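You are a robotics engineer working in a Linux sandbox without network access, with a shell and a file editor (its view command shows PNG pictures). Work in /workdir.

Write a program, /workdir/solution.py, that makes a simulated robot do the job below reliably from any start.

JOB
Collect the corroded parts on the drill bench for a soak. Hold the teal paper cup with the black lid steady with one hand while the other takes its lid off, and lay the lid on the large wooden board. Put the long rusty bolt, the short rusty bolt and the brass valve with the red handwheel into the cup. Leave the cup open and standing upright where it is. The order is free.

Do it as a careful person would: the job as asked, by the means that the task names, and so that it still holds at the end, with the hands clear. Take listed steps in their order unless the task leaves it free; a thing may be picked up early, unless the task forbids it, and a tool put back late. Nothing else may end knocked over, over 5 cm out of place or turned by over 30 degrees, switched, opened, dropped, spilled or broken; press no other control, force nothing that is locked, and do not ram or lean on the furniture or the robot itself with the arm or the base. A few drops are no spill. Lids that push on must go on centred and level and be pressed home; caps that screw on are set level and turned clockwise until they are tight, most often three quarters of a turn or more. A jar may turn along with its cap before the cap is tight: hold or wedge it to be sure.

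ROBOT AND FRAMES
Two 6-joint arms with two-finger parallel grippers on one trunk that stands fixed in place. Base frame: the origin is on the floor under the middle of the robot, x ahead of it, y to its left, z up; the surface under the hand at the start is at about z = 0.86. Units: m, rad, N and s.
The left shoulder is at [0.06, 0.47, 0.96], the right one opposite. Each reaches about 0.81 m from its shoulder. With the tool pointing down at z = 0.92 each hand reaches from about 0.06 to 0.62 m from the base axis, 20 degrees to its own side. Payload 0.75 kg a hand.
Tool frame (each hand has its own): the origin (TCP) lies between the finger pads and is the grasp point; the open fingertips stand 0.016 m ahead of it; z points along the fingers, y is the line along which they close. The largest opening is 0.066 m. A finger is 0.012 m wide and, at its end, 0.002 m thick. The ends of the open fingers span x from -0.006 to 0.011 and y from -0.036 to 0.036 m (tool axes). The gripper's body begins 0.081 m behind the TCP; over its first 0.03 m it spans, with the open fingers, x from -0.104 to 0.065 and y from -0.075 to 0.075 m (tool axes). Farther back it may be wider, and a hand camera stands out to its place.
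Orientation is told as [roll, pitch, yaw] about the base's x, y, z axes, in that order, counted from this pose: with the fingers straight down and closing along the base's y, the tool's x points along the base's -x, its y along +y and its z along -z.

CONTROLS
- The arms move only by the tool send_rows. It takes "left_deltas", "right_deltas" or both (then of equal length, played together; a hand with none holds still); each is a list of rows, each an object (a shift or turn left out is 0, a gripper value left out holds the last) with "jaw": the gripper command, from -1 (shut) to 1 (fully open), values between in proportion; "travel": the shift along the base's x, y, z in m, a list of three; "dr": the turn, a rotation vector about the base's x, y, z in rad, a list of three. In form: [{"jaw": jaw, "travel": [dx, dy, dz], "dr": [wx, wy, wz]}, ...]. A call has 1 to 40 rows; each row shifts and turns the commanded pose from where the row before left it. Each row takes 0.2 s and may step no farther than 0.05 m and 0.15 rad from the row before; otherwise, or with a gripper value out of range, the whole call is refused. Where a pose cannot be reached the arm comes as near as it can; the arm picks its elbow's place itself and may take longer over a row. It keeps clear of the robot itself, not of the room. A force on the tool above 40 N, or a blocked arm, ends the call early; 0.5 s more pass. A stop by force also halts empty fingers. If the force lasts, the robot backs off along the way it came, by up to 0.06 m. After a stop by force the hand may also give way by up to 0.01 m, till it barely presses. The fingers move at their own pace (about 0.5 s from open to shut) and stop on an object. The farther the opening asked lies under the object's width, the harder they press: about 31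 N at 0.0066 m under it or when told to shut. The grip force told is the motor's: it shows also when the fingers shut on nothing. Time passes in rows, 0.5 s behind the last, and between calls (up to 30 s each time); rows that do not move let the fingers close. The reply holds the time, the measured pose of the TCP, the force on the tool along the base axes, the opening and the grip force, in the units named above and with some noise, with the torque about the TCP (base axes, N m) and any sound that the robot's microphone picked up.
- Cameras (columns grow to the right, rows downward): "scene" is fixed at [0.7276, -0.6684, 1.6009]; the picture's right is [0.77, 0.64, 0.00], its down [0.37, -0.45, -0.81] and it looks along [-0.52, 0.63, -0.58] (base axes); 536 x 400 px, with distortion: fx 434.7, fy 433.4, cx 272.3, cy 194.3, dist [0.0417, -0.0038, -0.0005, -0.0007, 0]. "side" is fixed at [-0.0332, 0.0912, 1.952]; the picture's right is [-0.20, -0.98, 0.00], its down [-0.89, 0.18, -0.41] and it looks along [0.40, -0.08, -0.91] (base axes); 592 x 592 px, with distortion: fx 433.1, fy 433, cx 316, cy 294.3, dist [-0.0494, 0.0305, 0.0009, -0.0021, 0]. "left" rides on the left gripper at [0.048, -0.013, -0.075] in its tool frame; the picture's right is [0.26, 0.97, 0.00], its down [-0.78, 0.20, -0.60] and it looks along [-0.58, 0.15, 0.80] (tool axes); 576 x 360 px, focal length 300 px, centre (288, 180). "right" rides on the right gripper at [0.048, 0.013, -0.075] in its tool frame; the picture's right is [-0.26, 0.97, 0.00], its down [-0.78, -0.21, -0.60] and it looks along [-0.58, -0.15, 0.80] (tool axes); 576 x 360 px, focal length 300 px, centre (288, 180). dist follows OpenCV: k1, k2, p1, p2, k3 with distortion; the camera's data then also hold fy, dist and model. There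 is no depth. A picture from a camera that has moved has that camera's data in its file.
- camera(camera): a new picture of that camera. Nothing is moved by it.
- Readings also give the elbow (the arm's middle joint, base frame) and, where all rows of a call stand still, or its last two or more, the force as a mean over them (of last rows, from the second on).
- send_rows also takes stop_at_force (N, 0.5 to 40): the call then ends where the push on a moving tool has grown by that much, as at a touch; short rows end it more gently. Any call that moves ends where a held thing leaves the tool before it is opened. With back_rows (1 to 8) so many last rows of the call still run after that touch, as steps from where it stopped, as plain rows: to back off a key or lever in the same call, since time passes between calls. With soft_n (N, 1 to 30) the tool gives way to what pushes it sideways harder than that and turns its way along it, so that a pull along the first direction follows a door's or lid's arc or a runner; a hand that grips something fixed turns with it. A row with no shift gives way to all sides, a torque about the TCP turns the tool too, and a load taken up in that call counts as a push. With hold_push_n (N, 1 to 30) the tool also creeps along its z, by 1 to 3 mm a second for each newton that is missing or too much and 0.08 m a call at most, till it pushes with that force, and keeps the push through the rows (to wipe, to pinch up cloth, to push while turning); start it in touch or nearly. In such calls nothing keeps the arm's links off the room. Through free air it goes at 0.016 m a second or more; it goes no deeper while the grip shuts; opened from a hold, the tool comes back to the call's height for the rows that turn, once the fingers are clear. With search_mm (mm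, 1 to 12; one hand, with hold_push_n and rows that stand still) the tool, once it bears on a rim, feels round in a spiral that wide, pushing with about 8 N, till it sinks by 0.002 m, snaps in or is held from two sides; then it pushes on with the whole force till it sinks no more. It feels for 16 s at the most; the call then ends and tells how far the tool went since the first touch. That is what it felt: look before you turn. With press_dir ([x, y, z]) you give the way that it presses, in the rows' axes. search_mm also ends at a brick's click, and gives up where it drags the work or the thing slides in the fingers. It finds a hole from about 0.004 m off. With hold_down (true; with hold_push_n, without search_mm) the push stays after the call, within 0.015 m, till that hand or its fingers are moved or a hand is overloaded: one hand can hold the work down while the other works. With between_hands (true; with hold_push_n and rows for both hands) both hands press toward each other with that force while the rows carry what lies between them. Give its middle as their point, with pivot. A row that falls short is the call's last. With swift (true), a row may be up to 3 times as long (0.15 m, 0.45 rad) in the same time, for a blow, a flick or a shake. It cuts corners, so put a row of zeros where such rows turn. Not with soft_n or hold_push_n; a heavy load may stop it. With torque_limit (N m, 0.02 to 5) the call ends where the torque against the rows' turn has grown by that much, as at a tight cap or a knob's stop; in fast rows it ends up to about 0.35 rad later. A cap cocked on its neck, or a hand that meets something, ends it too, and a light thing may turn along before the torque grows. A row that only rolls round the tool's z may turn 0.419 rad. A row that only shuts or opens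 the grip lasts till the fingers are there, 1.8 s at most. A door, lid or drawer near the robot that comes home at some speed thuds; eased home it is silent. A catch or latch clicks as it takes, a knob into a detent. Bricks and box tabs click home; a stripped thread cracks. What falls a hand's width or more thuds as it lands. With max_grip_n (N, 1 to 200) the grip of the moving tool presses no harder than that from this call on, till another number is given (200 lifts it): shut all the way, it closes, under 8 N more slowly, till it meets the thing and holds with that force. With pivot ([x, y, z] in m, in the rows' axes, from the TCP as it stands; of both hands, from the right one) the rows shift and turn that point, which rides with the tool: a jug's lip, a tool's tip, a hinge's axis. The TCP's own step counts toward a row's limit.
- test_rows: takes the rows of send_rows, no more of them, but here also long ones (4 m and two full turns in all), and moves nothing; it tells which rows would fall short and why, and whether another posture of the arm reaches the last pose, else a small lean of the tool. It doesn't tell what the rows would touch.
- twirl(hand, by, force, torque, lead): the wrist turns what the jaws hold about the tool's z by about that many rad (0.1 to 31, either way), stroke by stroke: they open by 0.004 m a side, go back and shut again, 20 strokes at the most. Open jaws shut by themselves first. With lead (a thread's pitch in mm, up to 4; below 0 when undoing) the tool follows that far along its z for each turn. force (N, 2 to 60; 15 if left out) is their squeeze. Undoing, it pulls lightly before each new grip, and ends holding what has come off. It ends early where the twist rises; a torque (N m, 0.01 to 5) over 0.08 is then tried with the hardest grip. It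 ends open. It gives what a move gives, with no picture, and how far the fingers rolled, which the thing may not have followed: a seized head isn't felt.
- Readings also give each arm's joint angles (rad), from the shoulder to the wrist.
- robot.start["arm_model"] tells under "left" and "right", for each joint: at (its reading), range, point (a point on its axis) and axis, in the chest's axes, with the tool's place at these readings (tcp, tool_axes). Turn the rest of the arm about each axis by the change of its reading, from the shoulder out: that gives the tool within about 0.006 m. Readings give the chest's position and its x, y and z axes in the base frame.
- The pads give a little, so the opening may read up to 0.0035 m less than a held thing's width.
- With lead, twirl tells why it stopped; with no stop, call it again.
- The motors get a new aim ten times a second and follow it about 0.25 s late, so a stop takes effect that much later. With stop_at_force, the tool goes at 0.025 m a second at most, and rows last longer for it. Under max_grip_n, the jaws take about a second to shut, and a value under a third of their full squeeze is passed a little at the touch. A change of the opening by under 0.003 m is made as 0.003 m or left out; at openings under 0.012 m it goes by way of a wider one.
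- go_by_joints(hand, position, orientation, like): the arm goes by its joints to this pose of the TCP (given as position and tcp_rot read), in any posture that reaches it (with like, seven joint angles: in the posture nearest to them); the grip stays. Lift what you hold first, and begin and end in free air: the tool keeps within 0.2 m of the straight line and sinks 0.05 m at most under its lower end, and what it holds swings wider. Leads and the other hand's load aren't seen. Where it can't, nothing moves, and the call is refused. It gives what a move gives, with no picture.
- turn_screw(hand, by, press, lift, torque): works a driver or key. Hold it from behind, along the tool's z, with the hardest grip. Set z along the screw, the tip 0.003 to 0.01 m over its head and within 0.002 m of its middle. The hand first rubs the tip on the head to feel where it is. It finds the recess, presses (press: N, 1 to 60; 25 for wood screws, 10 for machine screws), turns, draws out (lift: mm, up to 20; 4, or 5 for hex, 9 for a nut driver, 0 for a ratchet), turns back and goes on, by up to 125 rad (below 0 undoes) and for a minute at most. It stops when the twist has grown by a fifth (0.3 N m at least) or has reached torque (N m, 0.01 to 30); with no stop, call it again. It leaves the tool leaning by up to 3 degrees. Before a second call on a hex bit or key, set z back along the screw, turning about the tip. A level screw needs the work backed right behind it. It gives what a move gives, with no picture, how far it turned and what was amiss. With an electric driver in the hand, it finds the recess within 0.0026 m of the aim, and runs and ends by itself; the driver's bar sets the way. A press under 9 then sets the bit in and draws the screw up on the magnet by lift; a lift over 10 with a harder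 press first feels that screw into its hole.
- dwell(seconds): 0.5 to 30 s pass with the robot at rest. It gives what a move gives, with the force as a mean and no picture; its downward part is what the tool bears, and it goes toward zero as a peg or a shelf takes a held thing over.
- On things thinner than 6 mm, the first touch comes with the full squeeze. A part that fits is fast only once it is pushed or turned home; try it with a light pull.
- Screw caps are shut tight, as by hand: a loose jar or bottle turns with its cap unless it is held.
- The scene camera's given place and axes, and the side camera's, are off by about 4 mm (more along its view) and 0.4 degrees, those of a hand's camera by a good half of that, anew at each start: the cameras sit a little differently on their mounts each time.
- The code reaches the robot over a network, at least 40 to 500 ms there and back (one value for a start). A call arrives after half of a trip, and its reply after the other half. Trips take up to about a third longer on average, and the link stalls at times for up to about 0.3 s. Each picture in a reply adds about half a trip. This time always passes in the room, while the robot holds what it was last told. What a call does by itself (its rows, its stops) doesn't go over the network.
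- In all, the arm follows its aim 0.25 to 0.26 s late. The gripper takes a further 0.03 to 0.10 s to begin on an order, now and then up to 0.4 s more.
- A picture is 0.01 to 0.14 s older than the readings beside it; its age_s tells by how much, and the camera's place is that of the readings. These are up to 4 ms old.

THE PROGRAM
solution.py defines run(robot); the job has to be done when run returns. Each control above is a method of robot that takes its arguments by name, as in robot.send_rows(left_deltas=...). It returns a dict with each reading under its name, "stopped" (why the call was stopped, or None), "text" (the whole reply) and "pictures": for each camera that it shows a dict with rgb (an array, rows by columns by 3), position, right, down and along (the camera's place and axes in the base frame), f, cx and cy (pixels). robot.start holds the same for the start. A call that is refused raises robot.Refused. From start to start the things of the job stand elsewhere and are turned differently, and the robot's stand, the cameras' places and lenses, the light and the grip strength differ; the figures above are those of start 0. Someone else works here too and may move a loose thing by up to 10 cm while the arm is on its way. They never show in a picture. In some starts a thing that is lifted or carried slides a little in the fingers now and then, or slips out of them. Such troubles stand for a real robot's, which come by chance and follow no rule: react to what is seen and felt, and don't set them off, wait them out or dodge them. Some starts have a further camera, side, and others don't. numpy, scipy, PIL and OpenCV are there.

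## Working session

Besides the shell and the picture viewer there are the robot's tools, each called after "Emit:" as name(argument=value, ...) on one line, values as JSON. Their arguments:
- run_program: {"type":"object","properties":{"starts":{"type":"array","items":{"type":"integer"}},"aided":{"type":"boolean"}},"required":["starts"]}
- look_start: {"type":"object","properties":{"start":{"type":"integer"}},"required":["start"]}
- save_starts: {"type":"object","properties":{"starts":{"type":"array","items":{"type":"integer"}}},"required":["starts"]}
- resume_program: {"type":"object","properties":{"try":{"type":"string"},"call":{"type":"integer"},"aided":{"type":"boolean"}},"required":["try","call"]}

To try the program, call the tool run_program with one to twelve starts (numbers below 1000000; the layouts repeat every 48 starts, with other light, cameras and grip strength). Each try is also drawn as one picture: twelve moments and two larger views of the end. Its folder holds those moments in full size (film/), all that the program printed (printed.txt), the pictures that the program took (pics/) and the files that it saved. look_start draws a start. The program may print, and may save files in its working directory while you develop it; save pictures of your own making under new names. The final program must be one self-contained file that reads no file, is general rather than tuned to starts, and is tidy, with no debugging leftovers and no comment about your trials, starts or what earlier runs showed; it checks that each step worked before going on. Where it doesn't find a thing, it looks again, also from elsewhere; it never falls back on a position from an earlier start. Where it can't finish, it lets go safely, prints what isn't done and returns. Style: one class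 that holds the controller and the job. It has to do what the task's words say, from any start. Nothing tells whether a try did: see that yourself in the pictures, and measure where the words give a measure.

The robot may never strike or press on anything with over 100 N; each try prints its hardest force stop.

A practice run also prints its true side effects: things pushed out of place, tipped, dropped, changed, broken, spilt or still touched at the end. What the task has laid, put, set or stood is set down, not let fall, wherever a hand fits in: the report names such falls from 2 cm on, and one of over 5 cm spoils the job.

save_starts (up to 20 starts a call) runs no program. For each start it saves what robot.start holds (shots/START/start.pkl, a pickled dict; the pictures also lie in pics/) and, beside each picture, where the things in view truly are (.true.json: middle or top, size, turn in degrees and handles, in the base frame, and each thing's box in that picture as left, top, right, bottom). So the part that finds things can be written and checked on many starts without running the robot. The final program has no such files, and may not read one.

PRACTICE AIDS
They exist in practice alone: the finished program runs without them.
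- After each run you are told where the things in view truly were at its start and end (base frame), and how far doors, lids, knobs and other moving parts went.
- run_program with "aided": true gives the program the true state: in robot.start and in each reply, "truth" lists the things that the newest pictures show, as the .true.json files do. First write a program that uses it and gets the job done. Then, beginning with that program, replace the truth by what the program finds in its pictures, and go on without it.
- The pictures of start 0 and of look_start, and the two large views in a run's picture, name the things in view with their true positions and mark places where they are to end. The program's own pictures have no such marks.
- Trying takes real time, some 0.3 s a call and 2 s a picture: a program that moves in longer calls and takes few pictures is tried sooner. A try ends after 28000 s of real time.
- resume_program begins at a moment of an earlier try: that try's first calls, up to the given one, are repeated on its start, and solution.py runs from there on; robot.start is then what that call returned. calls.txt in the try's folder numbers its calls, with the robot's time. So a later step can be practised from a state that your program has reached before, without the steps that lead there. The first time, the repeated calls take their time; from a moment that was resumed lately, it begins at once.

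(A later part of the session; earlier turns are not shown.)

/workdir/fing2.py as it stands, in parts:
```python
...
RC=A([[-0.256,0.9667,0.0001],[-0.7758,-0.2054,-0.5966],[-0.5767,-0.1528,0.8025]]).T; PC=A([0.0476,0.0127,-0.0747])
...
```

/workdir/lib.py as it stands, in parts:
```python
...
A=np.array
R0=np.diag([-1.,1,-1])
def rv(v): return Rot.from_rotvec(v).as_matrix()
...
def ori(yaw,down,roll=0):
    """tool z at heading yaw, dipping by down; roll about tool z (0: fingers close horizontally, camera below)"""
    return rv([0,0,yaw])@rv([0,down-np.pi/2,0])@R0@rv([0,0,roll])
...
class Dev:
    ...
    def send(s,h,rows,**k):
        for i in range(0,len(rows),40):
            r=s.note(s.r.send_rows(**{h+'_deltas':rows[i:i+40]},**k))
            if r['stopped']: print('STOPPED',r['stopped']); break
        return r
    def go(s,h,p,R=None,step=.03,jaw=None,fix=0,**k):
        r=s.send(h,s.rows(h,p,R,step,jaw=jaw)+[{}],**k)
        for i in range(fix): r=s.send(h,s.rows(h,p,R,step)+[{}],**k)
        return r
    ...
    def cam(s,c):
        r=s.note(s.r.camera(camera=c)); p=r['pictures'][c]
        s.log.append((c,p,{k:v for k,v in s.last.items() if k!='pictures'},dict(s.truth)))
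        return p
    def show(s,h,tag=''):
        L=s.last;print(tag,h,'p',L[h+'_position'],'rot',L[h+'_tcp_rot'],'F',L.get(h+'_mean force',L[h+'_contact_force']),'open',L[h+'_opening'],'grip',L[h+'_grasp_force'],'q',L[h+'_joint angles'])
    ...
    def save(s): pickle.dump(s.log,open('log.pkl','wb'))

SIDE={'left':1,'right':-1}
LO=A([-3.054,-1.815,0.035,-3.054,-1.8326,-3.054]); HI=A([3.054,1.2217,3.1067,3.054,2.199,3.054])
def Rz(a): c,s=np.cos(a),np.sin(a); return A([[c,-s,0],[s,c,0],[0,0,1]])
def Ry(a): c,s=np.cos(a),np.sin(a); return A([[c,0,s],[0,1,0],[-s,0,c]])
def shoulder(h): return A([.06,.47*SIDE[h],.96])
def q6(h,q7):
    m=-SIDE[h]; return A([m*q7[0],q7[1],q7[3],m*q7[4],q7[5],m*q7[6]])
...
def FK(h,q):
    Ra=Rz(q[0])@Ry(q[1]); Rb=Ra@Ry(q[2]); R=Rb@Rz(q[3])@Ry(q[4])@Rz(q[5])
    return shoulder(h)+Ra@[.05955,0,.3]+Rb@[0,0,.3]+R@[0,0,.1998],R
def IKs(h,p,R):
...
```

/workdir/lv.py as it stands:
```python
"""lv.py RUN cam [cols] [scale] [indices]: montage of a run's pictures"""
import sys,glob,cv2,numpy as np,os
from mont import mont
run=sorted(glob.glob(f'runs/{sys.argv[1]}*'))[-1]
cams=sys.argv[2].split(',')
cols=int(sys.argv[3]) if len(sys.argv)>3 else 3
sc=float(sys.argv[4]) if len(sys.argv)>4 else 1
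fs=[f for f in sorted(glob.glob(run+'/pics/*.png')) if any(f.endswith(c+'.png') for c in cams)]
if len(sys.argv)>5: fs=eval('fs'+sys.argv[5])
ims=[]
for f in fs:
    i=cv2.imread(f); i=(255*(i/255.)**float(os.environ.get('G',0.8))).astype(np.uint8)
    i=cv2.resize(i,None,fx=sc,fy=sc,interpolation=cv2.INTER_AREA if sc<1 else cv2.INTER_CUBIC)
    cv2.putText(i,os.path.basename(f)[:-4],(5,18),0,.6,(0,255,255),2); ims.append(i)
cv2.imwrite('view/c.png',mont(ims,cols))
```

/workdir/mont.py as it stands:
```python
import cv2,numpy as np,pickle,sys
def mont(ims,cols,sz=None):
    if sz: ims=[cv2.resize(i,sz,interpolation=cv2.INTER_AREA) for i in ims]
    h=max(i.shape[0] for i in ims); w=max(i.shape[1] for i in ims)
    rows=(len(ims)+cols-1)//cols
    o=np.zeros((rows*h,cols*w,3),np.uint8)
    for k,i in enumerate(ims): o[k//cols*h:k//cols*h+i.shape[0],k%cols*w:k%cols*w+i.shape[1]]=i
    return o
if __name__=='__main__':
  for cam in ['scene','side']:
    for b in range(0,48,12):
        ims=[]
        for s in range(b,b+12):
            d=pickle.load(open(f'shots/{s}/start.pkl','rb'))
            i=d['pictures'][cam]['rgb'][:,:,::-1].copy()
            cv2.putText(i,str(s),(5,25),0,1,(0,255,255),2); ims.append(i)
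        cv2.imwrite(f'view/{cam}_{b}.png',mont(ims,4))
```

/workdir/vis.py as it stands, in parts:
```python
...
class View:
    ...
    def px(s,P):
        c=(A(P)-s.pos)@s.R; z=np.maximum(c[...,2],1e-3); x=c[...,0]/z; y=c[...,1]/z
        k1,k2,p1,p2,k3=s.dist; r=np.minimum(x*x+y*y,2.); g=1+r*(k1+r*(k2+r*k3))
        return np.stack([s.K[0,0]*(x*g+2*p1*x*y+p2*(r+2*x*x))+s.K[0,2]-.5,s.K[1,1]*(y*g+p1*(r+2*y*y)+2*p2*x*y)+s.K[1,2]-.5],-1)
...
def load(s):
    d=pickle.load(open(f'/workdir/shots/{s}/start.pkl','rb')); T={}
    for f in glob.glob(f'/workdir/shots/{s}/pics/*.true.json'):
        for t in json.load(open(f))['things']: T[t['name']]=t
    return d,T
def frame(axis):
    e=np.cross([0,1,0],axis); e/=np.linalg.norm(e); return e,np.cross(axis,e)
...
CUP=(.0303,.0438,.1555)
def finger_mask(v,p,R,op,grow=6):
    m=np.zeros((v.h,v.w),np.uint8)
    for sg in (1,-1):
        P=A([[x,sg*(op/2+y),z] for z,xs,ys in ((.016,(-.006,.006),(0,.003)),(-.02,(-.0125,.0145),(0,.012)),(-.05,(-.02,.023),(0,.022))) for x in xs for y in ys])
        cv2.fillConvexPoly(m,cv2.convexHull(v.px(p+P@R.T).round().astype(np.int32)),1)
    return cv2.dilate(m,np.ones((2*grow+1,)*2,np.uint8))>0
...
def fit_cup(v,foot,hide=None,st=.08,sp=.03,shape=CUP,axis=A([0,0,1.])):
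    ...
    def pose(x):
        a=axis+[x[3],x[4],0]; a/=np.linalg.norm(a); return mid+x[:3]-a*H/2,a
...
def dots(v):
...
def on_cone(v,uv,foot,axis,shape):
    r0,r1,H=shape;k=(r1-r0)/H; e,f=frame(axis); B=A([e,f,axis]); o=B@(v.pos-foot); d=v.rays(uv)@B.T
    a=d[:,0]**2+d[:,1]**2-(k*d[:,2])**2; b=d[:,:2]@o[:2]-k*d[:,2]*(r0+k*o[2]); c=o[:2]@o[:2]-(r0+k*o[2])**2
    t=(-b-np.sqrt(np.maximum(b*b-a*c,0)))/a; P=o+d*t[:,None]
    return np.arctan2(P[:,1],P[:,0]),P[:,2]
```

View /workdir/view/c.png

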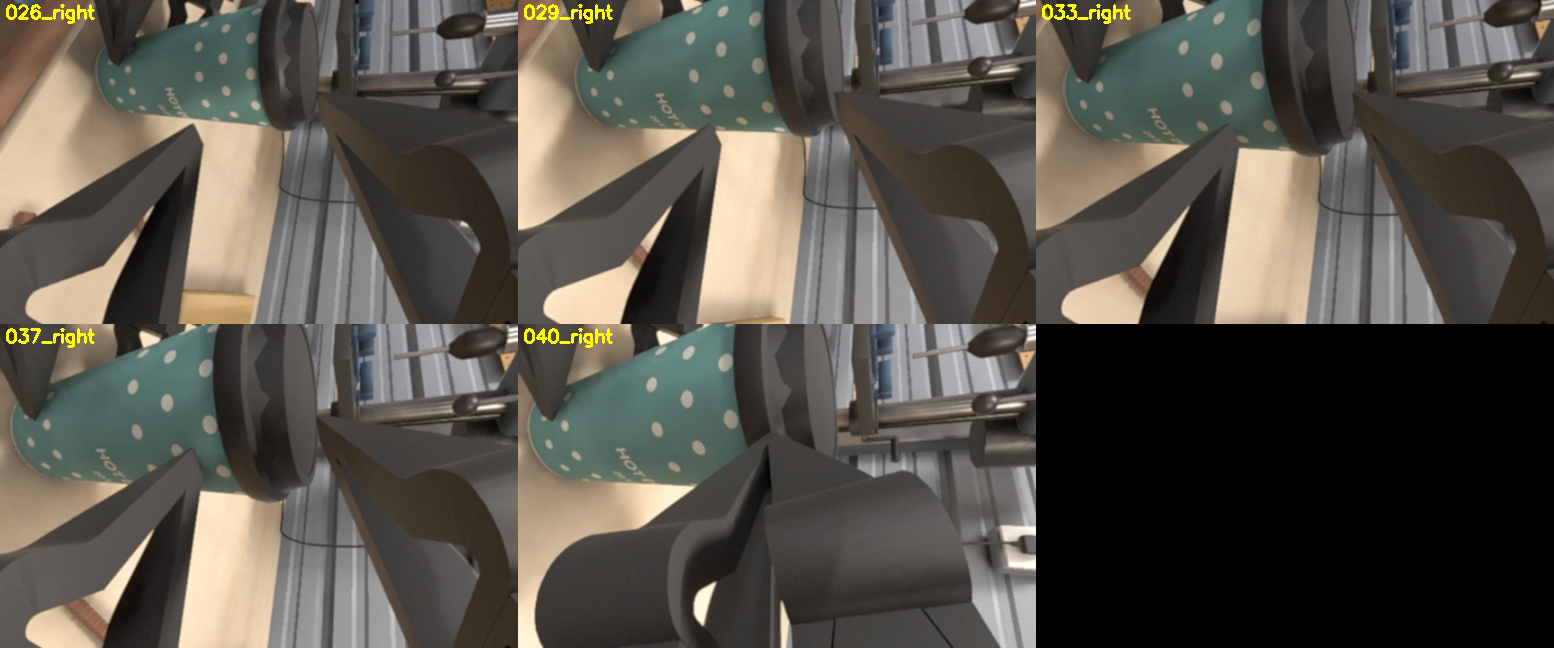

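```bash
cd /workdir; cat >> vis.py <<'EOF'

ROWS=A([.0168,.0371,.1059,.1262,.1465]); WALL=(.03054,.0838)
def dot_pts(x,row,an,k=1.):
    ax=A([x[3],x[4],np.sqrt(1-x[3]**2-x[4]**2)]); e,f=frame(ax); z=ROWS[row]*k; r=WALL[0]*k+WALL[1]*z
    return x[:3]+np.outer(z,ax)+r[:,None]*(np.outer(np.cos(an+x[5]),e)+np.outer(np.sin(an+x[5]),f))
def dot_fit(v,o,k=1.):
    D=dots(v)
    if len(D)<5: return None
    foot,axis=o['foot'],o['axis']
    for it in range(2):
        a,z=on_cone(v,D[:,:2],foot,axis,CUP); row=np.abs(z[:,None]-ROWS).argmin(1); ok=np.abs(z-ROWS[row])<.005
        st=A([0,.5,0,.5,0])[row]*np.pi/6; ph=np.angle(np.exp(12j*(a-st))[ok].sum())/12; an=st+np.round((a-st-ph)/(np.pi/6))*np.pi/6
        ok&=np.abs(a-an-ph)<.08
        if ok.sum()<5: return None
        x0=np.r_[foot,axis[:2],ph]
        r=least_squares(lambda x:np.r_[(v.px(dot_pts(x,row[ok],an[ok],k))-D[ok,:2]).ravel(),(x-x0)[:5]*A([10,10,10,3,3])],x0,x_scale=[.001]*3+[.01]*3,loss='cauchy',f_scale=.4)
        x=r.x; foot=x[:3]; axis=A([x[3],x[4],np.sqrt(1-x[3]**2-x[4]**2)])
    e=np.linalg.norm(r.fun[:-5].reshape(-1,2),axis=1); g=e<.8
    return dict(foot=foot,axis=axis,x=x,n=g.sum(),rms=np.sqrt(np.mean(e[g]**2)) if g.any() else 9,row=row[ok][g],an=an[ok][g],uv=D[ok,:2][g],cov=np.linalg.inv(r.jac.T@r.jac)*.04)
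HAND=A([[x,y,z] for z,xs,ys in ((.016,(-.006,.006),(-.036,.036)),(-.05,(-.02,.023),(-.055,.055)),(-.081,(-.03,.03),(-.075,0,.075)),(-.075,(.065,),(-.025,.025)),(-.105,(-.104,-.06),(-.025,.025)),(-.14,(-.12,.05),(-.03,.03)),(-.2,(-.04,.04),(-.04,.04))) for x in xs for y in ys])
def body(h,q):
    p,R=FK(h,q); Ra=Rz(q[0])@Ry(q[1]); el=shoulder(h)+Ra@[.05955,0,.3]; w=p-R[:,2]*.2
    return np.vstack([p+HAND@R.T,el+np.linspace(0,1,6)[:,None]*(w-el)])
EOF
cat > solution.py <<'EOF'
import sys; sys.path.insert(0,'/workdir')
from vis import *
from fing2 import RC,PC
def run(robot):
    d=Dev(robot); d.cam('side'); c=A(d.truth['paper coffee cup']['centre']); rng=np.random.default_rng(1)
    def clear(P,m=0.):
        r=np.hypot(*(P[:,:2]-c[:2]).T)
        return P[:,2].min()>.95 and not np.any((r<.10)&(P[:,2]<1.09)) and not np.any((P[:,0]>.34)&(P[:,1]>c[1]+.12))
    for h in ('right','left'):
        home=d.pose(h); n=0; tries=0; q0=d.q(h); M=np.diag([1,-SIDE[h],1])
        while n<26 and tries<200000:
            tries+=1
            y0=np.arctan2(*(c-shoulder(h))[1::-1]); R=ori(y0+rng.uniform(-.9,.9),rng.uniform(-.1,1.5),rng.uniform(-np.pi,np.pi))
            al=R@M@RC[:,2]
            if al[2]<-.8 or al[2]>0: continue
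            p=c-al*rng.uniform(.16,.24)-R@M@PC
            S=[q for q in IKs(h,p,R) if np.all(q>LO+.1) and np.all(q<HI-.1) and q[2]>.5 and abs(q[4])>.25]
            if not S: continue
            q=S[rng.integers(len(S))]; qa=d.q(h)
            path=[qa+(q-qa)*t for t in np.linspace(.15,1,18)]
            if not all(clear(body(h,x)) for x in path[(0 if n else 5):]): continue
            pa=FK(h,qa)[0]
            if max(np.linalg.norm(FK(h,x)[0]-(pa+(p-pa)*t)) for x,t in zip(path,np.linspace(.15,1,18)))>.15: continue
            try: d.jgo(h,p,R,q)
            except robot.Refused as e: d.p('refused',e); continue
            d.send(h,[{},{}]); d.cam(h); d.show(h,n); n+=1
        d.go(h,d.pose(h)[0]+[-.03,0,.08])
        try: d.jgo(h,A([.2,.47*SIDE[h],1.2]),home[1],q0)
        except robot.Refused as e: d.p('refused',e)
    d.save()
EOF
```

```text
(no output)
```

Emit:
run_program(starts=[16,19,18], aided=true)

```text
start 16: the program ran to its end; ended at 102 s after 44 calls; force stops 0; side effects: none; picture: runs/013_start16/film.png
truly, at the start (base frame, m): paper coffee cup middle [0.339, 0.05, 0.941], turned 71.0 degrees; long rusty bolt middle [0.432, -0.155, 0.868], turned 37.0 degrees; short rusty bolt middle [0.528, -0.377, 0.868], turned 70.0 degrees; tarnished brass valve middle [0.422, -0.377, 0.888], turned 72.0 degrees; drill vise screw middle [0.453, 0.455, 1.07], turned to -0.0 degrees (shut 0.0, open 2520.0); drill vise jaw middle [0.53, 0.455, 1.069], slid to -0.0 (shut 0.0, open 0.028); drill press table middle [0.59, 0.455, 1.041], slid to 0.06 (shut 0.0, open 0.08); drill press feed lever middle [0.62, 0.369, 1.33], turned to -0.0 degrees (shut 0.0, open 160.0); cup lid middle [0.339, 0.05, 1.032], turned 71.0 degrees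; table crank middle [0.72, 0.383, 1.068], turned to -0.0 degrees (shut -2160.0, open 720.0)
truly, at the end (base frame, m): paper coffee cup middle [0.339, 0.05, 0.941], turned 71.0 degrees; long rusty bolt middle [0.432, -0.155, 0.868], turned 37.0 degrees; short rusty bolt middle [0.528, -0.377, 0.868], turned 70.0 degrees; tarnished brass valve middle [0.422, -0.377, 0.888], turned 72.0 degrees; drill vise screw middle [0.453, 0.455, 1.07], turned to -0.0 degrees (shut 0.0, open 2520.0); drill vise jaw middle [0.53, 0.455, 1.069], slid to -0.0 (shut 0.0, open 0.028); drill press table middle [0.59, 0.455, 1.041], slid to 0.06 (shut 0.0, open 0.08); drill press feed lever middle [0.62, 0.369, 1.33], turned to -0.0 degrees (shut 0.0, open 160.0)
truly, parts that move: drill vise screw turns from 0 (shut) to 2520 (open) degrees: -0 at the start, -0 to -0 on the way, -0 at the end; drill vise jaw slides from 0 (shut) to 28 (open) mm: -0 at the start, -0 to -0 on the way, -0 at the end; drill press table slides from 0 (shut) to 80 (open) mm: 60 at the start, 60 to 60 on the way, 60 at the end; drill press feed lever turns from 0 (shut) to 160 (open) degrees: -0 at the start, -0 to -0 on the way, -0 at the end; table crank turns from -2160 (shut) to 720 (open) degrees: -0 at the start, -0 to -0 on the way, -0 at the end

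start 19: the program ran to its end; ended at 108 s after 53 calls; force stops 0; side effects: none; picture: runs/013_start19/film.png
truly, at the start (base frame, m): paper coffee cup middle [0.33, 0.044, 0.941], turned 94.0 degrees; long rusty bolt middle [0.37, -0.249, 0.868], turned -131.0 degrees; short rusty bolt middle [0.513, -0.301, 0.868], turned -28.0 degrees; tarnished brass valve middle [0.413, -0.399, 0.888], turned 178.0 degrees; drill vise screw middle [0.453, 0.555, 1.07], turned to -0.0 degrees (shut 0.0, open 2520.0); drill vise jaw middle [0.53, 0.555, 1.069], slid to -0.0 (shut 0.0, open 0.028); drill press chuck middle [0.585, 0.555, 1.212], turned to 0.0 degrees (shut 0.0, open 360.0); cup lid middle [0.33, 0.044, 1.032], turned 94.0 degrees; drill press table middle [0.59, 0.555, 1.041], slid to 0.06 (shut 0.0, open 0.08); drill press feed lever middle [0.62, 0.469, 1.33], turned to -0.0 degrees (shut 0.0, open 160.0); table crank middle [0.72, 0.483, 1.068], turned to -0.0 degrees (shut -2160.0, open 720.0)
truly, at the end (base frame, m): paper coffee cup middle [0.33, 0.044, 0.941], turned 94.0 degrees; long rusty bolt middle [0.37, -0.249, 0.868], turned -131.0 degrees; short rusty bolt middle [0.513, -0.301, 0.868], turned -28.0 degrees; tarnished brass valve middle [0.413, -0.399, 0.888], turned 178.0 degrees; drill vise screw middle [0.453, 0.555, 1.07], turned to -0.0 degrees (shut 0.0, open 2520.0); drill vise jaw middle [0.53, 0.555, 1.069], slid to -0.0 (shut 0.0, open 0.028); drill press chuck middle [0.585, 0.555, 1.212], turned to 0.0 degrees (shut 0.0, open 360.0); drill press table middle [0.59, 0.555, 1.041], slid to 0.06 (shut 0.0, open 0.08); drill press feed lever middle [0.62, 0.469, 1.33], turned to -0.0 degrees (shut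 0.0, open 160.0)
truly, parts that move: drill vise screw turns from 0 (shut) to 2520 (open) degrees: -0 at the start, -0 to -0 on the way, -0 at the end; drill vise jaw slides from 0 (shut) to 28 (open) mm: -0 at the start, -0 to -0 on the way, -0 at the end; drill press chuck turns from 0 (shut) to 360 (open) degrees: 0 at the start, 0 to 0 on the way, 0 at the end; drill press table slides from 0 (shut) to 80 (open) mm: 60 at the start, 60 to 60 on the way, 60 at the end; drill press feed lever turns from 0 (shut) to 160 (open) degrees: -0 at the start, -0 to -0 on the way, -0 at the end; table crank turns from -2160 (shut) to 720 (open) degrees: -0 at the start, -0 to -0 on the way, -0 at the end; spring clamp handle turns from -28 (shut) to 14 (open) degrees: -0.2 at the start, -0.2 to -0.2 on the way, -0.2 at the end; spring clamp handle turns from -28 (shut) to 14 (open) degrees: -0.2 at the start, -0.2 to -0.2 on the way, -0.2 at the end

start 18: the program ran to its end; ended at 143 s after 83 calls; force stops 0; side effects: none; picture: runs/013_start18/film.png
truly, at the start (base frame, m): paper coffee cup middle [0.382, -0.005, 0.941], turned 170.0 degrees; long rusty bolt middle [0.352, -0.174, 0.868], turned 14.0 degrees; short rusty bolt middle [0.414, -0.344, 0.868], turned -12.0 degrees; tarnished brass valve middle [0.446, -0.478, 0.888], turned 27.0 degrees; drill vise screw middle [0.453, 0.505, 1.07], turned to -0.0 degrees (shut 0.0, open 2520.0); drill vise jaw middle [0.53, 0.505, 1.069], slid to -0.0 (shut 0.0, open 0.028); drill press switch middle [0.52, 0.505, 1.331], turned to -0.0 degrees (shut 0.0, open 50.0); drill press chuck middle [0.585, 0.505, 1.212], turned to 0.0 degrees (shut 0.0, open 360.0); drill press table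 middle [0.59, 0.505, 1.041], slid to 0.06 (shut 0.0, open 0.08); drill press quill middle [0.585, 0.505, 1.303], slid to -0.0 (shut 0.0, open 0.07); cup lid middle [0.382, -0.005, 1.032], turned 170.0 degrees; drill press feed lever middle [0.62, 0.419, 1.33], turned to -0.0 degrees (shut 0.0, open 160.0); table crank middle [0.72, 0.433, 1.068], turned to -0.0 degrees (shut -2160.0, open 720.0)
truly, at the end (base frame, m): paper coffee cup middle [0.382, -0.005, 0.941], turned 170.0 degrees; long rusty bolt middle [0.352, -0.174, 0.868], turned 14.0 degrees; short rusty bolt middle [0.414, -0.344, 0.868], turned -12.0 degrees; tarnished brass valve middle [0.446, -0.478, 0.888], turned 27.0 degrees; drill vise screw middle [0.453, 0.505, 1.07], turned to -0.0 degrees (shut 0.0, open 2520.0); drill press switch middle [0.52, 0.505, 1.331], turned to -0.0 degrees (shut 0.0, open 50.0); drill vise jaw middle [0.53, 0.505, 1.069], slid to -0.0 (shut 0.0, open 0.028); drill press chuck middle [0.585, 0.505, 1.212], turned to 0.0 degrees (shut 0.0, open 360.0); drill press quill middle [0.585, 0.505, 1.303], slid to -0.0 (shut 0.0, open 0.07); drill press table middle [0.59, 0.505, 1.041], slid to 0.06 (shut 0.0, open 0.08); drill press feed lever middle [0.62, 0.419, 1.33], turned to -0.0 degrees (shut 0.0, open 160.0)
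truly, parts that move: drill vise screw turns from 0 (shut) to 2520 (open) degrees: -0 at the start, -0 to -0 on the way, -0 at the end; drill vise jaw slides from 0 (shut) to 28 (open) mm: -0 at the start, -0 to -0 on the way, -0 at the end; drill press switch turns from 0 (shut) to 50 (open) degrees: -0 at the start, -0 to -0 on the way, -0 at the end; drill press chuck turns from 0 (shut) to 360 (open) degrees: 0 at the start, 0 to 0 on the way, 0 at the end; drill press table slides from 0 (shut) to 80 (open) mm: 60 at the start, 60 to 60 on the way, 60 at the end; drill press quill slides from 0 (shut) to 70 (open) mm: -0 at the start, -0 to -0 on the way, -0 at the end; drill press feed lever turns from 0 (shut) to 160 (open) degrees: -0 at the start, -0 to -0 on the way, -0 at the end; table crank turns from -2160 (shut) to 720 (open) degrees: -0 at the start, -0 to -0 on the way, -0 at the end
```

```bash
cd /workdir; for s in 16 19 18; do echo $s; grep -c refused runs/013_start$s/log.txt; grep -vc refused runs/013_start$s/log.txt; grep refused runs/013_start$s/log.txt | sort | uniq -c | cut -c1-250| head -4; done; python lv.py 013_start18 left,right 7 0.38
```

```text
16
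0
13
19
0
16
18
0
26
```

View /workdir/view/c.png

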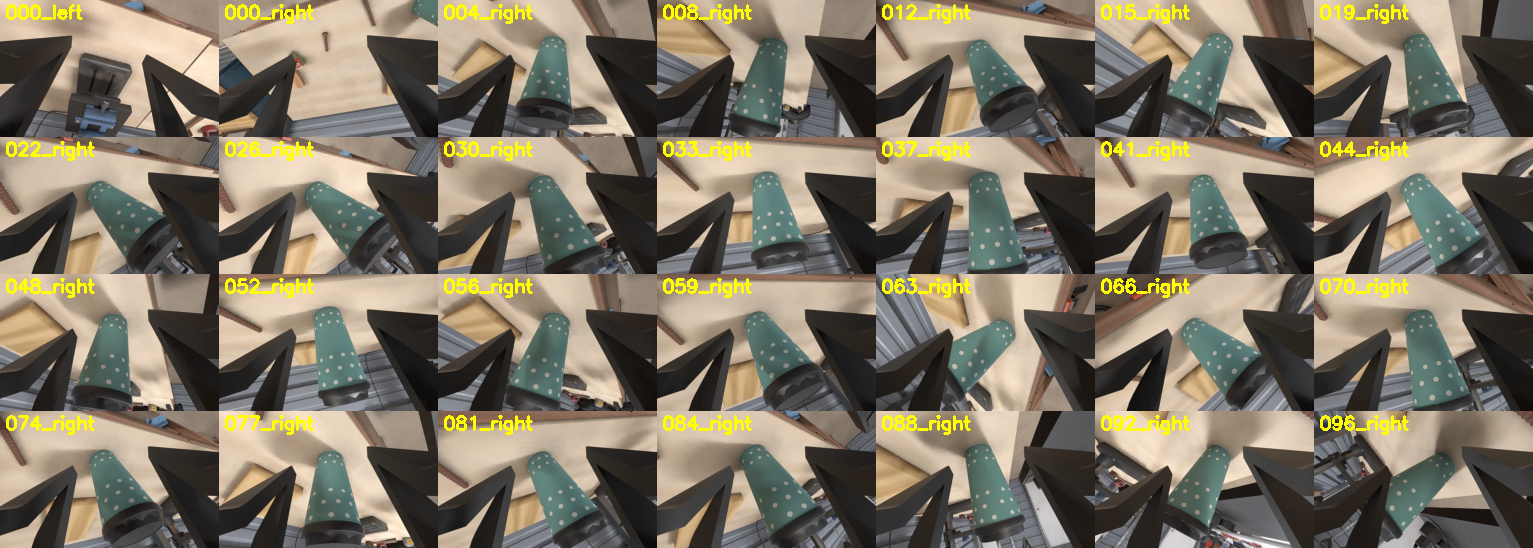

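```bash
cd /workdir; cat > t5.py <<'EOF'
from vis import *
import sys
def collect(run):
    obs=[]
    for c,pic,L,T in pickle.load(open(run+'/log.pkl','rb')):
        if c not in SIDE: continue
        v=View(pic); q=q6(c,L[c+'_joint angles']); p=A(L[c+'_position']); R=Rot.from_euler('xyz',L[c+'_tcp_rot']).as_matrix()@R0
        f=A(T['paper coffee cup']['centre']); f[2]=.8625
        o=fit_cup(v,f,finger_mask(v,p,R,L[c+'_opening']))
        if o is None: continue
        o2=dot_fit(v,o)
        if o2 is None or o2['n']<8: continue
        obs.append(dict(h=c,q=q,p=p,R=R,cpos=v.pos,cR=v.R,f=f,yaw=T['paper coffee cup']['yaw'],**o2))
    return obs
if __name__=='__main__':
  for run in sorted(glob.glob(f'runs/{sys.argv[1]}*')):
    obs=collect(run); pickle.dump(obs,open(run+'/obs.pkl','wb')); print(run)
    for o in obs[:14]: print(o['h'][0],o['q'].round(2),((o['foot']+o['axis']*.08-o['f']-[0,0,.08])*1000).round(1),np.degrees(o['axis'][:2]).round(1),np.degrees(o['x'][5]).round(1),o['n'],round(o['rms'],2),(np.sqrt(np.diag(o['cov']))*1000).round(1))
EOF
python t5.py 013
```

```text
runs/013_start16
r [ 1.2   0.2   1.47 -0.19  1.21 -0.04] [-0.4 -3.9 -5.5] [1.1 0.1] -10.3 16 0.2 [0.2 0.2 0.3 1.4 1.6 3.4]
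r [ 0.86  0.15  1.82  0.63  0.84 -0.65] [ 0.8  0.1 -0.2] [ 1.4 -0.5] -10.4 16 0.15 [0.2 0.1 0.1 1.  2.4 4.5]
r [1.14 0.3  1.28 0.02 1.38 0.21] [-1.1 -2.9 -4.9] [1.1 0.2] -9.8 14 0.18 [0.2 0.2 0.3 1.5 1.4 3.6]
r [1.1  0.24 1.45 0.17 1.15 0.4 ] [-0.4 -2.6 -4.5] [1.2 0.1] -9.7 15 0.25 [0.1 0.2 0.2 1.3 1.2 3.5]
r [ 1.38  0.23  1.63 -0.61  1.11  0.26] [ 3.3 -5.9 -5.8] [0.7 0.3] -10.1 16 0.22 [0.1 0.2 0.2 1.9 1.8 4.9]
r [ 1.16  0.13  1.74 -0.09  0.85  0.07] [ 2.  -3.6 -5.1] [1.1 0.2] -10.4 17 0.18 [0.1 0.1 0.1 1.5 1.7 3.8]
r [ 0.84  0.28  1.45  0.39  1.23 -0.83] [-1.5 -0.2 -0.2] [ 1.4 -0.4] -10.8 15 0.18 [0.2 0.1 0.2 0.7 1.9 4. ]
r [ 1.06  0.16  1.71  0.04  0.86 -0.27] [ 1.1 -2.5 -4. ] [ 1.2 -0.1] -10.6 16 0.16 [0.1 0.1 0.1 1.1 1.8 4. ]
r [0.92 0.16 1.66 0.55 1.01 0.02] [-0.4 -0.2 -2. ] [ 1.3 -0.2] -9.8 14 0.18 [0.2 0.2 0.3 1.3 2.1 4.2]
r [ 0.86  0.16  1.68  0.65  1.04 -0.15] [-0.2  0.2 -0.8] [ 1.4 -0.3] -9.9 14 0.14 [0.1 0.2 0.2 1.1 2.  3.9]
r [ 0.96  0.16  1.69  0.34  0.94 -0.29] [ 0.1 -0.7 -2.5] [ 1.4 -0.1] -10.3 15 0.17 [0.1 0.1 0.2 1.1 1.8 4.1]
r [ 1.35  0.27  1.46 -0.3   1.12  0.9 ] [ 2.3 -5.8 -6.6] [1.1 0.5] -9.8 15 0.18 [0.2 0.1 0.2 2.1 1.1 4.3]
r [ 1.16  0.1   1.91 -0.16  0.55  0.21] [ 3.9 -3.7 -5.2] [1.1 0.2] -10.4 16 0.15 [0.1 0.2 0.1 1.8 1.9 4.8]
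runs/013_start18
r [ 1.09  0.12  1.58 -0.2   1.19 -0.03] [-2.8  3.4  2.2] [-0.7  0.4] -6.1 12 0.14 [0.2 0.2 0.4 1.8 2.2 4.6]
r [ 0.87 -0.05  2.07  0.06  0.52 -0.83] [-6.3  1.8  1.1] [-1.2  0.5] -6.2 9 0.11 [0.2 0.3 0.2 1.4 4.4 7.5]
r [0.98 0.12 1.58 0.18 1.12 0.39] [-0.6  3.   4. ] [-1.2 -0. ] -5.8 14 0.17 [0.2 0.2 0.3 1.6 1.4 3.8]
r [ 1.28  0.14  1.72 -0.61  1.1   0.3 ] [-3.4  4.2  1.7] [-0.5  0.8] -5.6 15 0.16 [0.1 0.2 0.2 2.  1.6 4.7]
r [ 0.79  0.1   1.75  0.57  1.01 -0.01] [-0.9  2.   3.5] [-1.5 -0.2] -6.2 12 0.13 [0.1 0.2 0.3 1.5 2.  4.3]
r [ 0.73  0.09  1.78  0.66  1.02 -0.18] [-1.2  1.9  3.4] [-1.6 -0.2] -6.3 11 0.1 [0.2 0.2 0.3 1.4 2.2 4.8]
r [ 0.84  0.09  1.78  0.35  0.92 -0.31] [-2.8  2.4  3.2] [-1.3 -0. ] -6.2 11 0.11 [0.1 0.2 0.2 1.4 2.4 5. ]
r [ 1.25  0.19  1.57 -0.31  1.09  0.93] [-0.4  4.4  4.2] [-0.8  0.5] -5.3 17 0.21 [0.2 0.1 0.2 2.  0.9 3.8]
r [ 1.06  0.03  2.01 -0.17  0.52  0.22] [-3.8  3.7  3.3] [-1.2  0.5] -5.6 14 0.15 [0.2 0.2 0.1 2.  2.3 5.3]
r [ 1.12  0.17  1.51 -0.06  1.18  0.57] [-0.6  3.7  4.1] [-1.   0.2] -5.6 16 0.17 [0.2 0.1 0.2 1.6 1.1 3.4]
r [ 1.21  0.07  1.95 -0.44  0.52  1.31] [-1.5  3.3  5.3] [-1.5  0.6] -5.6 18 0.18 [0.1 0.1 0.1 2.  1.  4. ]
r [ 0.99  0.07  1.74 -0.11  0.99 -0.4 ] [-4.2  2.5  1.9] [-0.9  0.3] -6.0 11 0.11 [0.2 0.2 0.2 1.4 2.5 5. ]
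r [ 1.39  0.21  1.7  -0.63  0.99  1.37] [-1.1  5.1  4.9] [-0.9  0.9] -5.2 18 0.15 [0.2 0.1 0.1 2.5 0.8 4.3]
r [ 1.12  0.02  1.92 -0.42  0.8  -0.04] [-4.5  3.2  1.7] [-0.8  0.7] -6.3 12 0.14 [0.2 0.2 0.2 1.9 2.7 5.8]
runs/013_start19
r [ 1.21  0.17  1.52 -0.2   1.2  -0.04] [-2.1  0.2 -0.2] [-0.  -0.1] -14.2 13 0.18 [0.2 0.2 0.4 1.4 2.4 4.6]
r [ 0.99 -0.    2.01  0.07  0.52 -0.84] [-2.7 -0.4 -0.7] [-0.4  0. ] -14.4 14 0.13 [0.2 0.2 0.1 1.  3.  6.1]
r [1.1  0.17 1.51 0.18 1.13 0.4 ] [-2.6  1.4  1.3] [-0.5 -0.6] -14.1 11 0.11 [0.2 0.2 0.4 1.7 1.8 4.7]
r [ 1.39  0.18  1.66 -0.61  1.11  0.27] [-2.2 -0.  -0.1] [0.1 0.1] -14.1 14 0.2 [0.2 0.2 0.2 1.8 1.7 5. ]
r [ 1.17  0.09  1.78 -0.11  0.84  0.09] [-2.6  0.7  0.5] [-0.3 -0.3] -14.2 15 0.15 [0.1 0.1 0.1 1.4 1.8 4.5]
r [ 0.84  0.26  1.49  0.39  1.22 -0.84] [-3.  -1.3 -0.1] [-0.3 -0.5] -14.8 10 0.14 [0.2 0.2 0.2 0.9 2.5 5.9]
r [ 1.07  0.13  1.75  0.04  0.85 -0.28] [-2.6 -0.   0.1] [-0.3 -0.3] -14.2 12 0.13 [0.2 0.1 0.2 1.1 2.5 4.6]
r [0.92 0.13 1.7  0.56 1.   0.  ] [-2.9  1.4  1.3] [-0.7 -0.7] -14.2 11 0.14 [0.2 0.2 0.3 1.3 2.3 4.8]
r [ 0.86  0.13  1.72  0.65  1.03 -0.16] [-3.4  0.6  1.6] [-0.7 -0.8] -14.5 12 0.12 [0.2 0.2 0.2 1.1 2.1 4.5]
r [ 0.96  0.13  1.72  0.35  0.93 -0.3 ] [-3.4  0.3  0.7] [-0.5 -0.5] -14.2 13 0.14 [0.1 0.2 0.2 1.1 2.2 4.2]
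r [ 1.36  0.24  1.5  -0.3   1.11  0.92] [-1.7  2.2  0.7] [-0.2 -0.2] 16.3 10 0.1 [0.2 0.2 0.3 3.1 1.5 6.7]
r [ 1.18  0.07  1.95 -0.16  0.54  0.21] [-2.9  1.1  0.2] [-0.5 -0.2] -13.9 14 0.13 [0.2 0.2 0.1 1.6 2.  5.7]
r [1.13 0.18 1.48 0.09 1.19 0.29] [-2.6  1.   1.1] [-0.3 -0.5] -14.0 11 0.15 [0.2 0.2 0.4 1.8 2.  4.9]
r [ 0.92  0.22  1.49  0.38  1.22 -0.23] [-3.   0.4  0.6] [-0.4 -0.6] -14.6 11 0.13 [0.2 0.2 0.4 1.1 2.4 4.8]/workdir/vis.py:125: RuntimeWarning: invalid value encountered in sqrt
  ax=A([x[3],x[4],np.sqrt(1-x[3]**2-x[4]**2)]); e,f=frame(ax); z=ROWS[row]*k; r=WALL[0]*k+WALL[1]*z
```

```bash
cd /workdir; cat > solution.py <<'EOF'
import sys; sys.path.insert(0,'/workdir')
from vis import *
from fing2 import RC,PC
def run(robot):
    d=Dev(robot); d.cam('side'); c=A(d.truth['paper coffee cup']['centre']); rng=np.random.default_rng(2)
    dy=d.truth['drill vise screw']['centre'][1]
    def clear(P,z=.92):
        r=np.hypot(*(P[:,:2]-c[:2]).T)
        return P[:,2].min()>z and not np.any((r<.085)&(P[:,2]<1.08)) and not np.any((P[:,0]>.35)&(np.abs(P[:,1]-dy)<.15))
    for h in ('right','left'):
        n=0; M=np.diag([1,-SIDE[h],1]); y0=np.arctan2(*(c-shoulder(h))[1::-1]); q0=d.q(h)
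        if h=='left':
            d.go(h,A([.2,.36,1.22]))
        C=[]
        for i in range(25000):
            R=ori(y0+rng.uniform(-1.2,1.2),rng.uniform(-.2,1.7),rng.uniform(-np.pi,np.pi)); al=R@M@RC[:,2]
            if al[2]<-.85 or al[2]>.1: continue
            p=c+[0,0,.02]-rv(rng.normal(0,.12,3))@al*rng.uniform(.15,.26)-R@M@PC
            C+=[q for q in IKs(h,p,R) if np.all(q>LO+.1) and np.all(q<HI-.1) and q[2]>.45 and clear(body(h,q))]
        C=A(C); done=[d.q(h)]; sc=A([3,2,2,1,1.5,1]); d.p(len(C))
        for n in range(24):
            qa=d.q(h); pa=FK(h,qa)[0]; ts=np.linspace(.1,1,16)
            far=np.min([np.linalg.norm((C-x)*sc,axis=1) for x in done],0)
            for q in C[np.argsort(-far)][:1500]:
                path=[qa+(q-qa)*t for t in ts]; p,R=FK(h,q)
                if not all(clear(body(h,x),.91) for x in path[(0 if n else 4):]): continue
                P=A([FK(h,x)[0] for x in path])
                if np.linalg.norm(P-(pa+(p-pa)*ts[:,None]),axis=1).max()>.17 or P[:,2].min()<min(pa[2],p[2])-.04: continue
                try: d.jgo(h,p,R,q)
                except robot.Refused as e: d.p('refused',e); continue
                d.send(h,[{},{}]); d.cam(h); d.show(h,n); done.append(q); break
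        d.go(h,d.pose(h)[0]+[-.03,0,.08])
        if h=='right':
          try: d.jgo(h,A([.3,-.47,1.25]),R0,q0)
          except robot.Refused as e: d.p('refused',e); d.go(h,d.pose(h)[0]+[0,-.2,.1])
    d.save()
EOF
```

```text
(no output)
```

Emit:
run_program(starts=[2,19,16], aided=true)

```text
start 2: the program crashed; ended at 53 s after 8 calls; force stops 0; side effects: none; picture: runs/014_start2/film.png
truly, at the start (base frame, m): paper coffee cup middle [0.338, 0.06, 0.941], turned 4.0 degrees; long rusty bolt middle [0.328, -0.134, 0.868], turned 96.0 degrees; short rusty bolt middle [0.433, -0.069, 0.868], turned 150.0 degrees; tarnished brass valve middle [0.464, -0.221, 0.888], turned -88.0 degrees; drill vise screw middle [0.453, 0.355, 1.07], turned to -0.0 degrees (shut 0.0, open 2520.0); drill vise jaw middle [0.53, 0.355, 1.069], slid to -0.0 (shut 0.0, open 0.028); drill press switch middle [0.52, 0.355, 1.331], turned to -0.0 degrees (shut 0.0, open 50.0); drill press chuck middle [0.585, 0.355, 1.212], turned to 0.0 degrees (shut 0.0, open 360.0); drill press table middle [0.59, 0.355, 1.041], slid to 0.06 (shut 0.0, open 0.08); drill press quill middle [0.585, 0.355, 1.303], slid to -0.0 (shut 0.0, open 0.07); pine block middle [0.55, -0.37, 0.875], turned 0.0 degrees; drill press feed lever middle [0.62, 0.269, 1.33], turned to -0.0 degrees (shut 0.0, open 160.0); cup lid middle [0.338, 0.06, 1.032], turned 4.0 degrees
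truly, at the end (base frame, m): paper coffee cup middle [0.338, 0.06, 0.941], turned 4.0 degrees; long rusty bolt middle [0.328, -0.134, 0.868], turned 96.0 degrees; short rusty bolt middle [0.433, -0.069, 0.868], turned 150.0 degrees; tarnished brass valve middle [0.464, -0.221, 0.888], turned -88.0 degrees; cup lid middle [0.338, 0.06, 1.032], turned 4.0 degrees; drill vise screw middle [0.453, 0.355, 1.07], turned to -0.0 degrees (shut 0.0, open 2520.0); drill vise jaw middle [0.53, 0.355, 1.069], slid to -0.0 (shut 0.0, open 0.028); drill press switch middle [0.52, 0.355, 1.331], turned to -0.0 degrees (shut 0.0, open 50.0); drill press chuck middle [0.585, 0.355, 1.212], turned to 0.0 degrees (shut 0.0, open 360.0); drill press table middle [0.59, 0.355, 1.041], slid to 0.06 (shut 0.0, open 0.08); drill press quill middle [0.585, 0.355, 1.303], slid to -0.0 (shut 0.0, open 0.07); drill press feed lever middle [0.62, 0.269, 1.33], turned to -0.0 degrees (shut 0.0, open 160.0)
truly, parts that move: drill vise screw turns from 0 (shut) to 2520 (open) degrees: -0 at the start, -0 to -0 on the way, -0 at the end; drill vise jaw slides from 0 (shut) to 28 (open) mm: -0 at the start, -0 to -0 on the way, -0 at the end; drill press switch turns from 0 (shut) to 50 (open) degrees: -0 at the start, -0 to -0 on the way, -0 at the end; drill press chuck turns from 0 (shut) to 360 (open) degrees: 0 at the start, 0 to 0 on the way, 0 at the end; drill press table slides from 0 (shut) to 80 (open) mm: 60 at the start, 60 to 60 on the way, 60 at the end; drill press quill slides from 0 (shut) to 70 (open) mm: -0 at the start, -0 to -0 on the way, -0 at the end; drill press feed lever turns from 0 (shut) to 160 (open) degrees: -0 at the start, -0 to -0 on the way, -0 at the end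; spring clamp handle turns from -28 (shut) to 14 (open) degrees: -0.2 at the start, -0.2 to -0.2 on the way, -0.2 at the end
Traceback (most recent call last):
  File "solution.py", line 34, in run
    try: d.jgo(h,A([.3,-.47,1.25]),R0,q0)
         ~~~~~^^^^^^^^^^^^^^^^^^^^^^^^^^^
  File "/workdir/lib.py", line 112, in _jgo
    r=_jgo0(s,h,p,R,near); s.__dict__.setdefault('cmd',{})[h]=(A(p),R); s.jl(h); return r
  File "/workdir/lib.py", line 90, in _jgo
    r=s.note(s.r.go_by_joints(hand=h,position=list(map(float,p)),orientation=rpy(R).tolist(),like=q7(h,q)))
                                                                                                  ~~^^^^^
  File "/workdir/lib.py", line 68, in q7
    m=-SIDE[h]; return [float(x) for x in (m*q[0],q[1],0.,q[2],m*q[3],q[4],m*q[5])]
                                             ~^^^
TypeError: 'NoneType' object is not subscriptable

start 19: the program crashed; ended at 127 s after 75 calls; force stops 0; side effects: none; picture: runs/014_start19/film.png
truly, at the start (base frame, m): paper coffee cup middle [0.33, 0.044, 0.941], turned 94.0 degrees; long rusty bolt middle [0.37, -0.249, 0.868], turned -131.0 degrees; short rusty bolt middle [0.513, -0.301, 0.868], turned -28.0 degrees; tarnished brass valve middle [0.413, -0.399, 0.888], turned 178.0 degrees; drill vise screw middle [0.453, 0.555, 1.07], turned to -0.0 degrees (shut 0.0, open 2520.0); drill vise jaw middle [0.53, 0.555, 1.069], slid to -0.0 (shut 0.0, open 0.028); drill press chuck middle [0.585, 0.555, 1.212], turned to 0.0 degrees (shut 0.0, open 360.0); cup lid middle [0.33, 0.044, 1.032], turned 94.0 degrees; drill press table middle [0.59, 0.555, 1.041], slid to 0.06 (shut 0.0, open 0.08); drill press feed lever middle [0.62, 0.469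, 1.33], turned to -0.0 degrees (shut 0.0, open 160.0); table crank middle [0.72, 0.483, 1.068], turned to -0.0 degrees (shut -2160.0, open 720.0)
truly, at the end (base frame, m): paper coffee cup middle [0.33, 0.044, 0.941], turned 94.0 degrees; long rusty bolt middle [0.37, -0.249, 0.868], turned -131.0 degrees; short rusty bolt middle [0.513, -0.301, 0.868], turned -28.0 degrees; tarnished brass valve middle [0.413, -0.399, 0.888], turned 178.0 degrees; cup lid middle [0.33, 0.044, 1.032], turned 94.0 degrees; drill vise screw middle [0.453, 0.555, 1.07], turned to -0.0 degrees (shut 0.0, open 2520.0); drill vise jaw middle [0.53, 0.555, 1.069], slid to -0.0 (shut 0.0, open 0.028); drill press chuck middle [0.585, 0.555, 1.212], turned to 0.0 degrees (shut 0.0, open 360.0); drill press table middle [0.59, 0.555, 1.041], slid to 0.06 (shut 0.0, open 0.08); drill press feed lever middle [0.62, 0.469, 1.33], turned to -0.0 degrees (shut 0.0, open 160.0); spring clamp middle [0.296, -0.13, 0.711], turned 0.0 degrees; spring clamp middle [0.296, -0.005, 0.711], turned 0.0 degrees; oak board middle [0.65, 0.0, 0.875], turned 0.0 degrees; table crank middle [0.72, 0.483, 1.068], turned to -0.0 degrees (shut -2160.0, open 720.0)
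truly, parts that move: drill vise screw turns from 0 (shut) to 2520 (open) degrees: -0 at the start, -0 to -0 on the way, -0 at the end; drill vise jaw slides from 0 (shut) to 28 (open) mm: -0 at the start, -0 to -0 on the way, -0 at the end; drill press chuck turns from 0 (shut) to 360 (open) degrees: 0 at the start, 0 to 0 on the way, 0 at the end; drill press table slides from 0 (shut) to 80 (open) mm: 60 at the start, 60 to 60 on the way, 60 at the end; drill press feed lever turns from 0 (shut) to 160 (open) degrees: -0 at the start, -0 to -0 on the way, -0 at the end; table crank turns from -2160 (shut) to 720 (open) degrees: -0 at the start, -0 to -0 on the way, -0 at the end; drill press switch turns from 0 (shut) to 50 (open) degrees: -0 at the start, -0 to -0 on the way, -0 at the end; drill press quill slides from 0 (shut) to 70 (open) mm: -0 at the start, -0 to -0 on the way, -0 at the end
Traceback (most recent call last):
  File "solution.py", line 34, in run
    try: d.jgo(h,A([.3,-.47,1.25]),R0,q0)
         ~~~~~^^^^^^^^^^^^^^^^^^^^^^^^^^^
  File "/workdir/lib.py", line 112, in _jgo
    r=_jgo0(s,h,p,R,near); s.__dict__.setdefault('cmd',{})[h]=(A(p),R); s.jl(h); return r
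  File "/workdir/lib.py", line 90, in _jgo
    r=s.note(s.r.go_by_joints(hand=h,position=list(map(float,p)),orientation=rpy(R).tolist(),like=q7(h,q)))
                                                                                                  ~~^^^^^
  File "/workdir/lib.py", line 68, in q7
    m=-SIDE[h]; return [float(x) for x in (m*q[0],q[1],0.,q[2],m*q[3],q[4],m*q[5])]
                                             ~^^^
TypeError: 'NoneType' object is not subscriptable

start 16: the program crashed; ended at 48 s after 11 calls; force stops 0; side effects: none; picture: runs/014_start16/film.png
truly, at the start (base frame, m): paper coffee cup middle [0.339, 0.05, 0.941], turned 71.0 degrees; long rusty bolt middle [0.432, -0.155, 0.868], turned 37.0 degrees; short rusty bolt middle [0.528, -0.377, 0.868], turned 70.0 degrees; tarnished brass valve middle [0.422, -0.377, 0.888], turned 72.0 degrees; drill vise screw middle [0.453, 0.455, 1.07], turned to -0.0 degrees (shut 0.0, open 2520.0); drill vise jaw middle [0.53, 0.455, 1.069], slid to -0.0 (shut 0.0, open 0.028); drill press table middle [0.59, 0.455, 1.041], slid to 0.06 (shut 0.0, open 0.08); drill press feed lever middle [0.62, 0.369, 1.33], turned to -0.0 degrees (shut 0.0, open 160.0); cup lid middle [0.339, 0.05, 1.032], turned 71.0 degrees; table crank middle [0.72, 0.383, 1.068], turned to -0.0 degrees (shut -2160.0, open 720.0)
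truly, at the end (base frame, m): paper coffee cup middle [0.339, 0.05, 0.941], turned 71.0 degrees; long rusty bolt middle [0.432, -0.155, 0.868], turned 37.0 degrees; short rusty bolt middle [0.528, -0.377, 0.868], turned 70.0 degrees; tarnished brass valve middle [0.422, -0.377, 0.888], turned 72.0 degrees; cup lid middle [0.339, 0.05, 1.032], turned 71.0 degrees; drill vise screw middle [0.453, 0.455, 1.07], turned to -0.0 degrees (shut 0.0, open 2520.0); drill vise jaw middle [0.53, 0.455, 1.069], slid to -0.0 (shut 0.0, open 0.028); drill press table middle [0.59, 0.455, 1.041], slid to 0.06 (shut 0.0, open 0.08); spring clamp middle [0.296, -0.105, 0.711], turned 0.0 degrees; drill press feed lever middle [0.62, 0.369, 1.33], turned to -0.0 degrees (shut 0.0, open 160.0); table crank middle [0.72, 0.383, 1.068], turned to -0.0 degrees (shut -2160.0, open 720.0)
truly, parts that move: drill vise screw turns from 0 (shut) to 2520 (open) degrees: -0 at the start, -0 to -0 on the way, -0 at the end; drill vise jaw slides from 0 (shut) to 28 (open) mm: -0 at the start, -0 to -0 on the way, -0 at the end; drill press table slides from 0 (shut) to 80 (open) mm: 60 at the start, 60 to 60 on the way, 60 at the end; drill press feed lever turns from 0 (shut) to 160 (open) degrees: -0 at the start, -0 to -0 on the way, -0 at the end; table crank turns from -2160 (shut) to 720 (open) degrees: -0 at the start, -0 to -0 on the way, -0 at the end
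Traceback (most recent call last):
  File "solution.py", line 34, in run
    try: d.jgo(h,A([.3,-.47,1.25]),R0,q0)
         ~~~~~^^^^^^^^^^^^^^^^^^^^^^^^^^^
  File "/workdir/lib.py", line 112, in _jgo
    r=_jgo0(s,h,p,R,near); s.__dict__.setdefault('cmd',{})[h]=(A(p),R); s.jl(h); return r
  File "/workdir/lib.py", line 90, in _jgo
    r=s.note(s.r.go_by_joints(hand=h,position=list(map(float,p)),orientation=rpy(R).tolist(),like=q7(h,q)))
                                                                                                  ~~^^^^^
  File "/workdir/lib.py", line 68, in q7
    m=-SIDE[h]; return [float(x) for x in (m*q[0],q[1],0.,q[2],m*q[3],q[4],m*q[5])]
                                             ~^^^
TypeError: 'NoneType' object is not subscriptable
```

```bash
cd /workdir; for s in 2 16 19; do echo $s; grep -c refused runs/014_start$s/log.txt; grep -vc refused runs/014_start$s/log.txt; grep refused runs/014_start$s/log.txt | sort | uniq -c | cut -c1-250| head -4; done; python t5.py 014 2>/dev/null | head -15; python lv.py 014_start2 left,right 8 0.33
```

```text
2
0
3
16
0
5
19
1
25
      1 refused it found no way there; nothing moved
```

View /workdir/view/c.png

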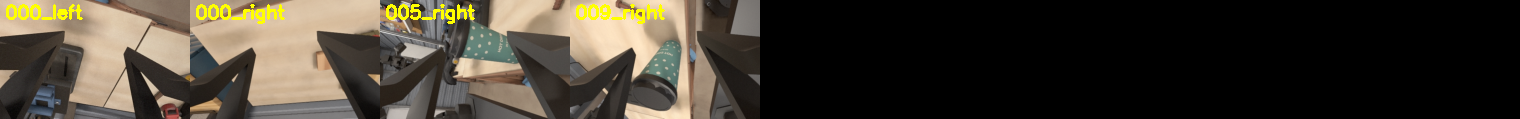

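```bash
cd /workdir; python - <<'EOF'
s=open('solution.py').read()
s=s.replace("C[np.argsort(-far)][:1500]","C[np.argsort(-far)][::max(1,len(C)//600)]")
s=s.replace("A([.3,-.47,1.25]),R0,q0","A([.3,-.47,1.16]),R0,q0").replace("A([.2,.36,1.22])","A([.22,.36,1.18])")
s=s.replace("done.append(q); break","done.append(q); d.save(); break")
open('solution.py','w').write(s)
EOF
```

```text
(no output)
```

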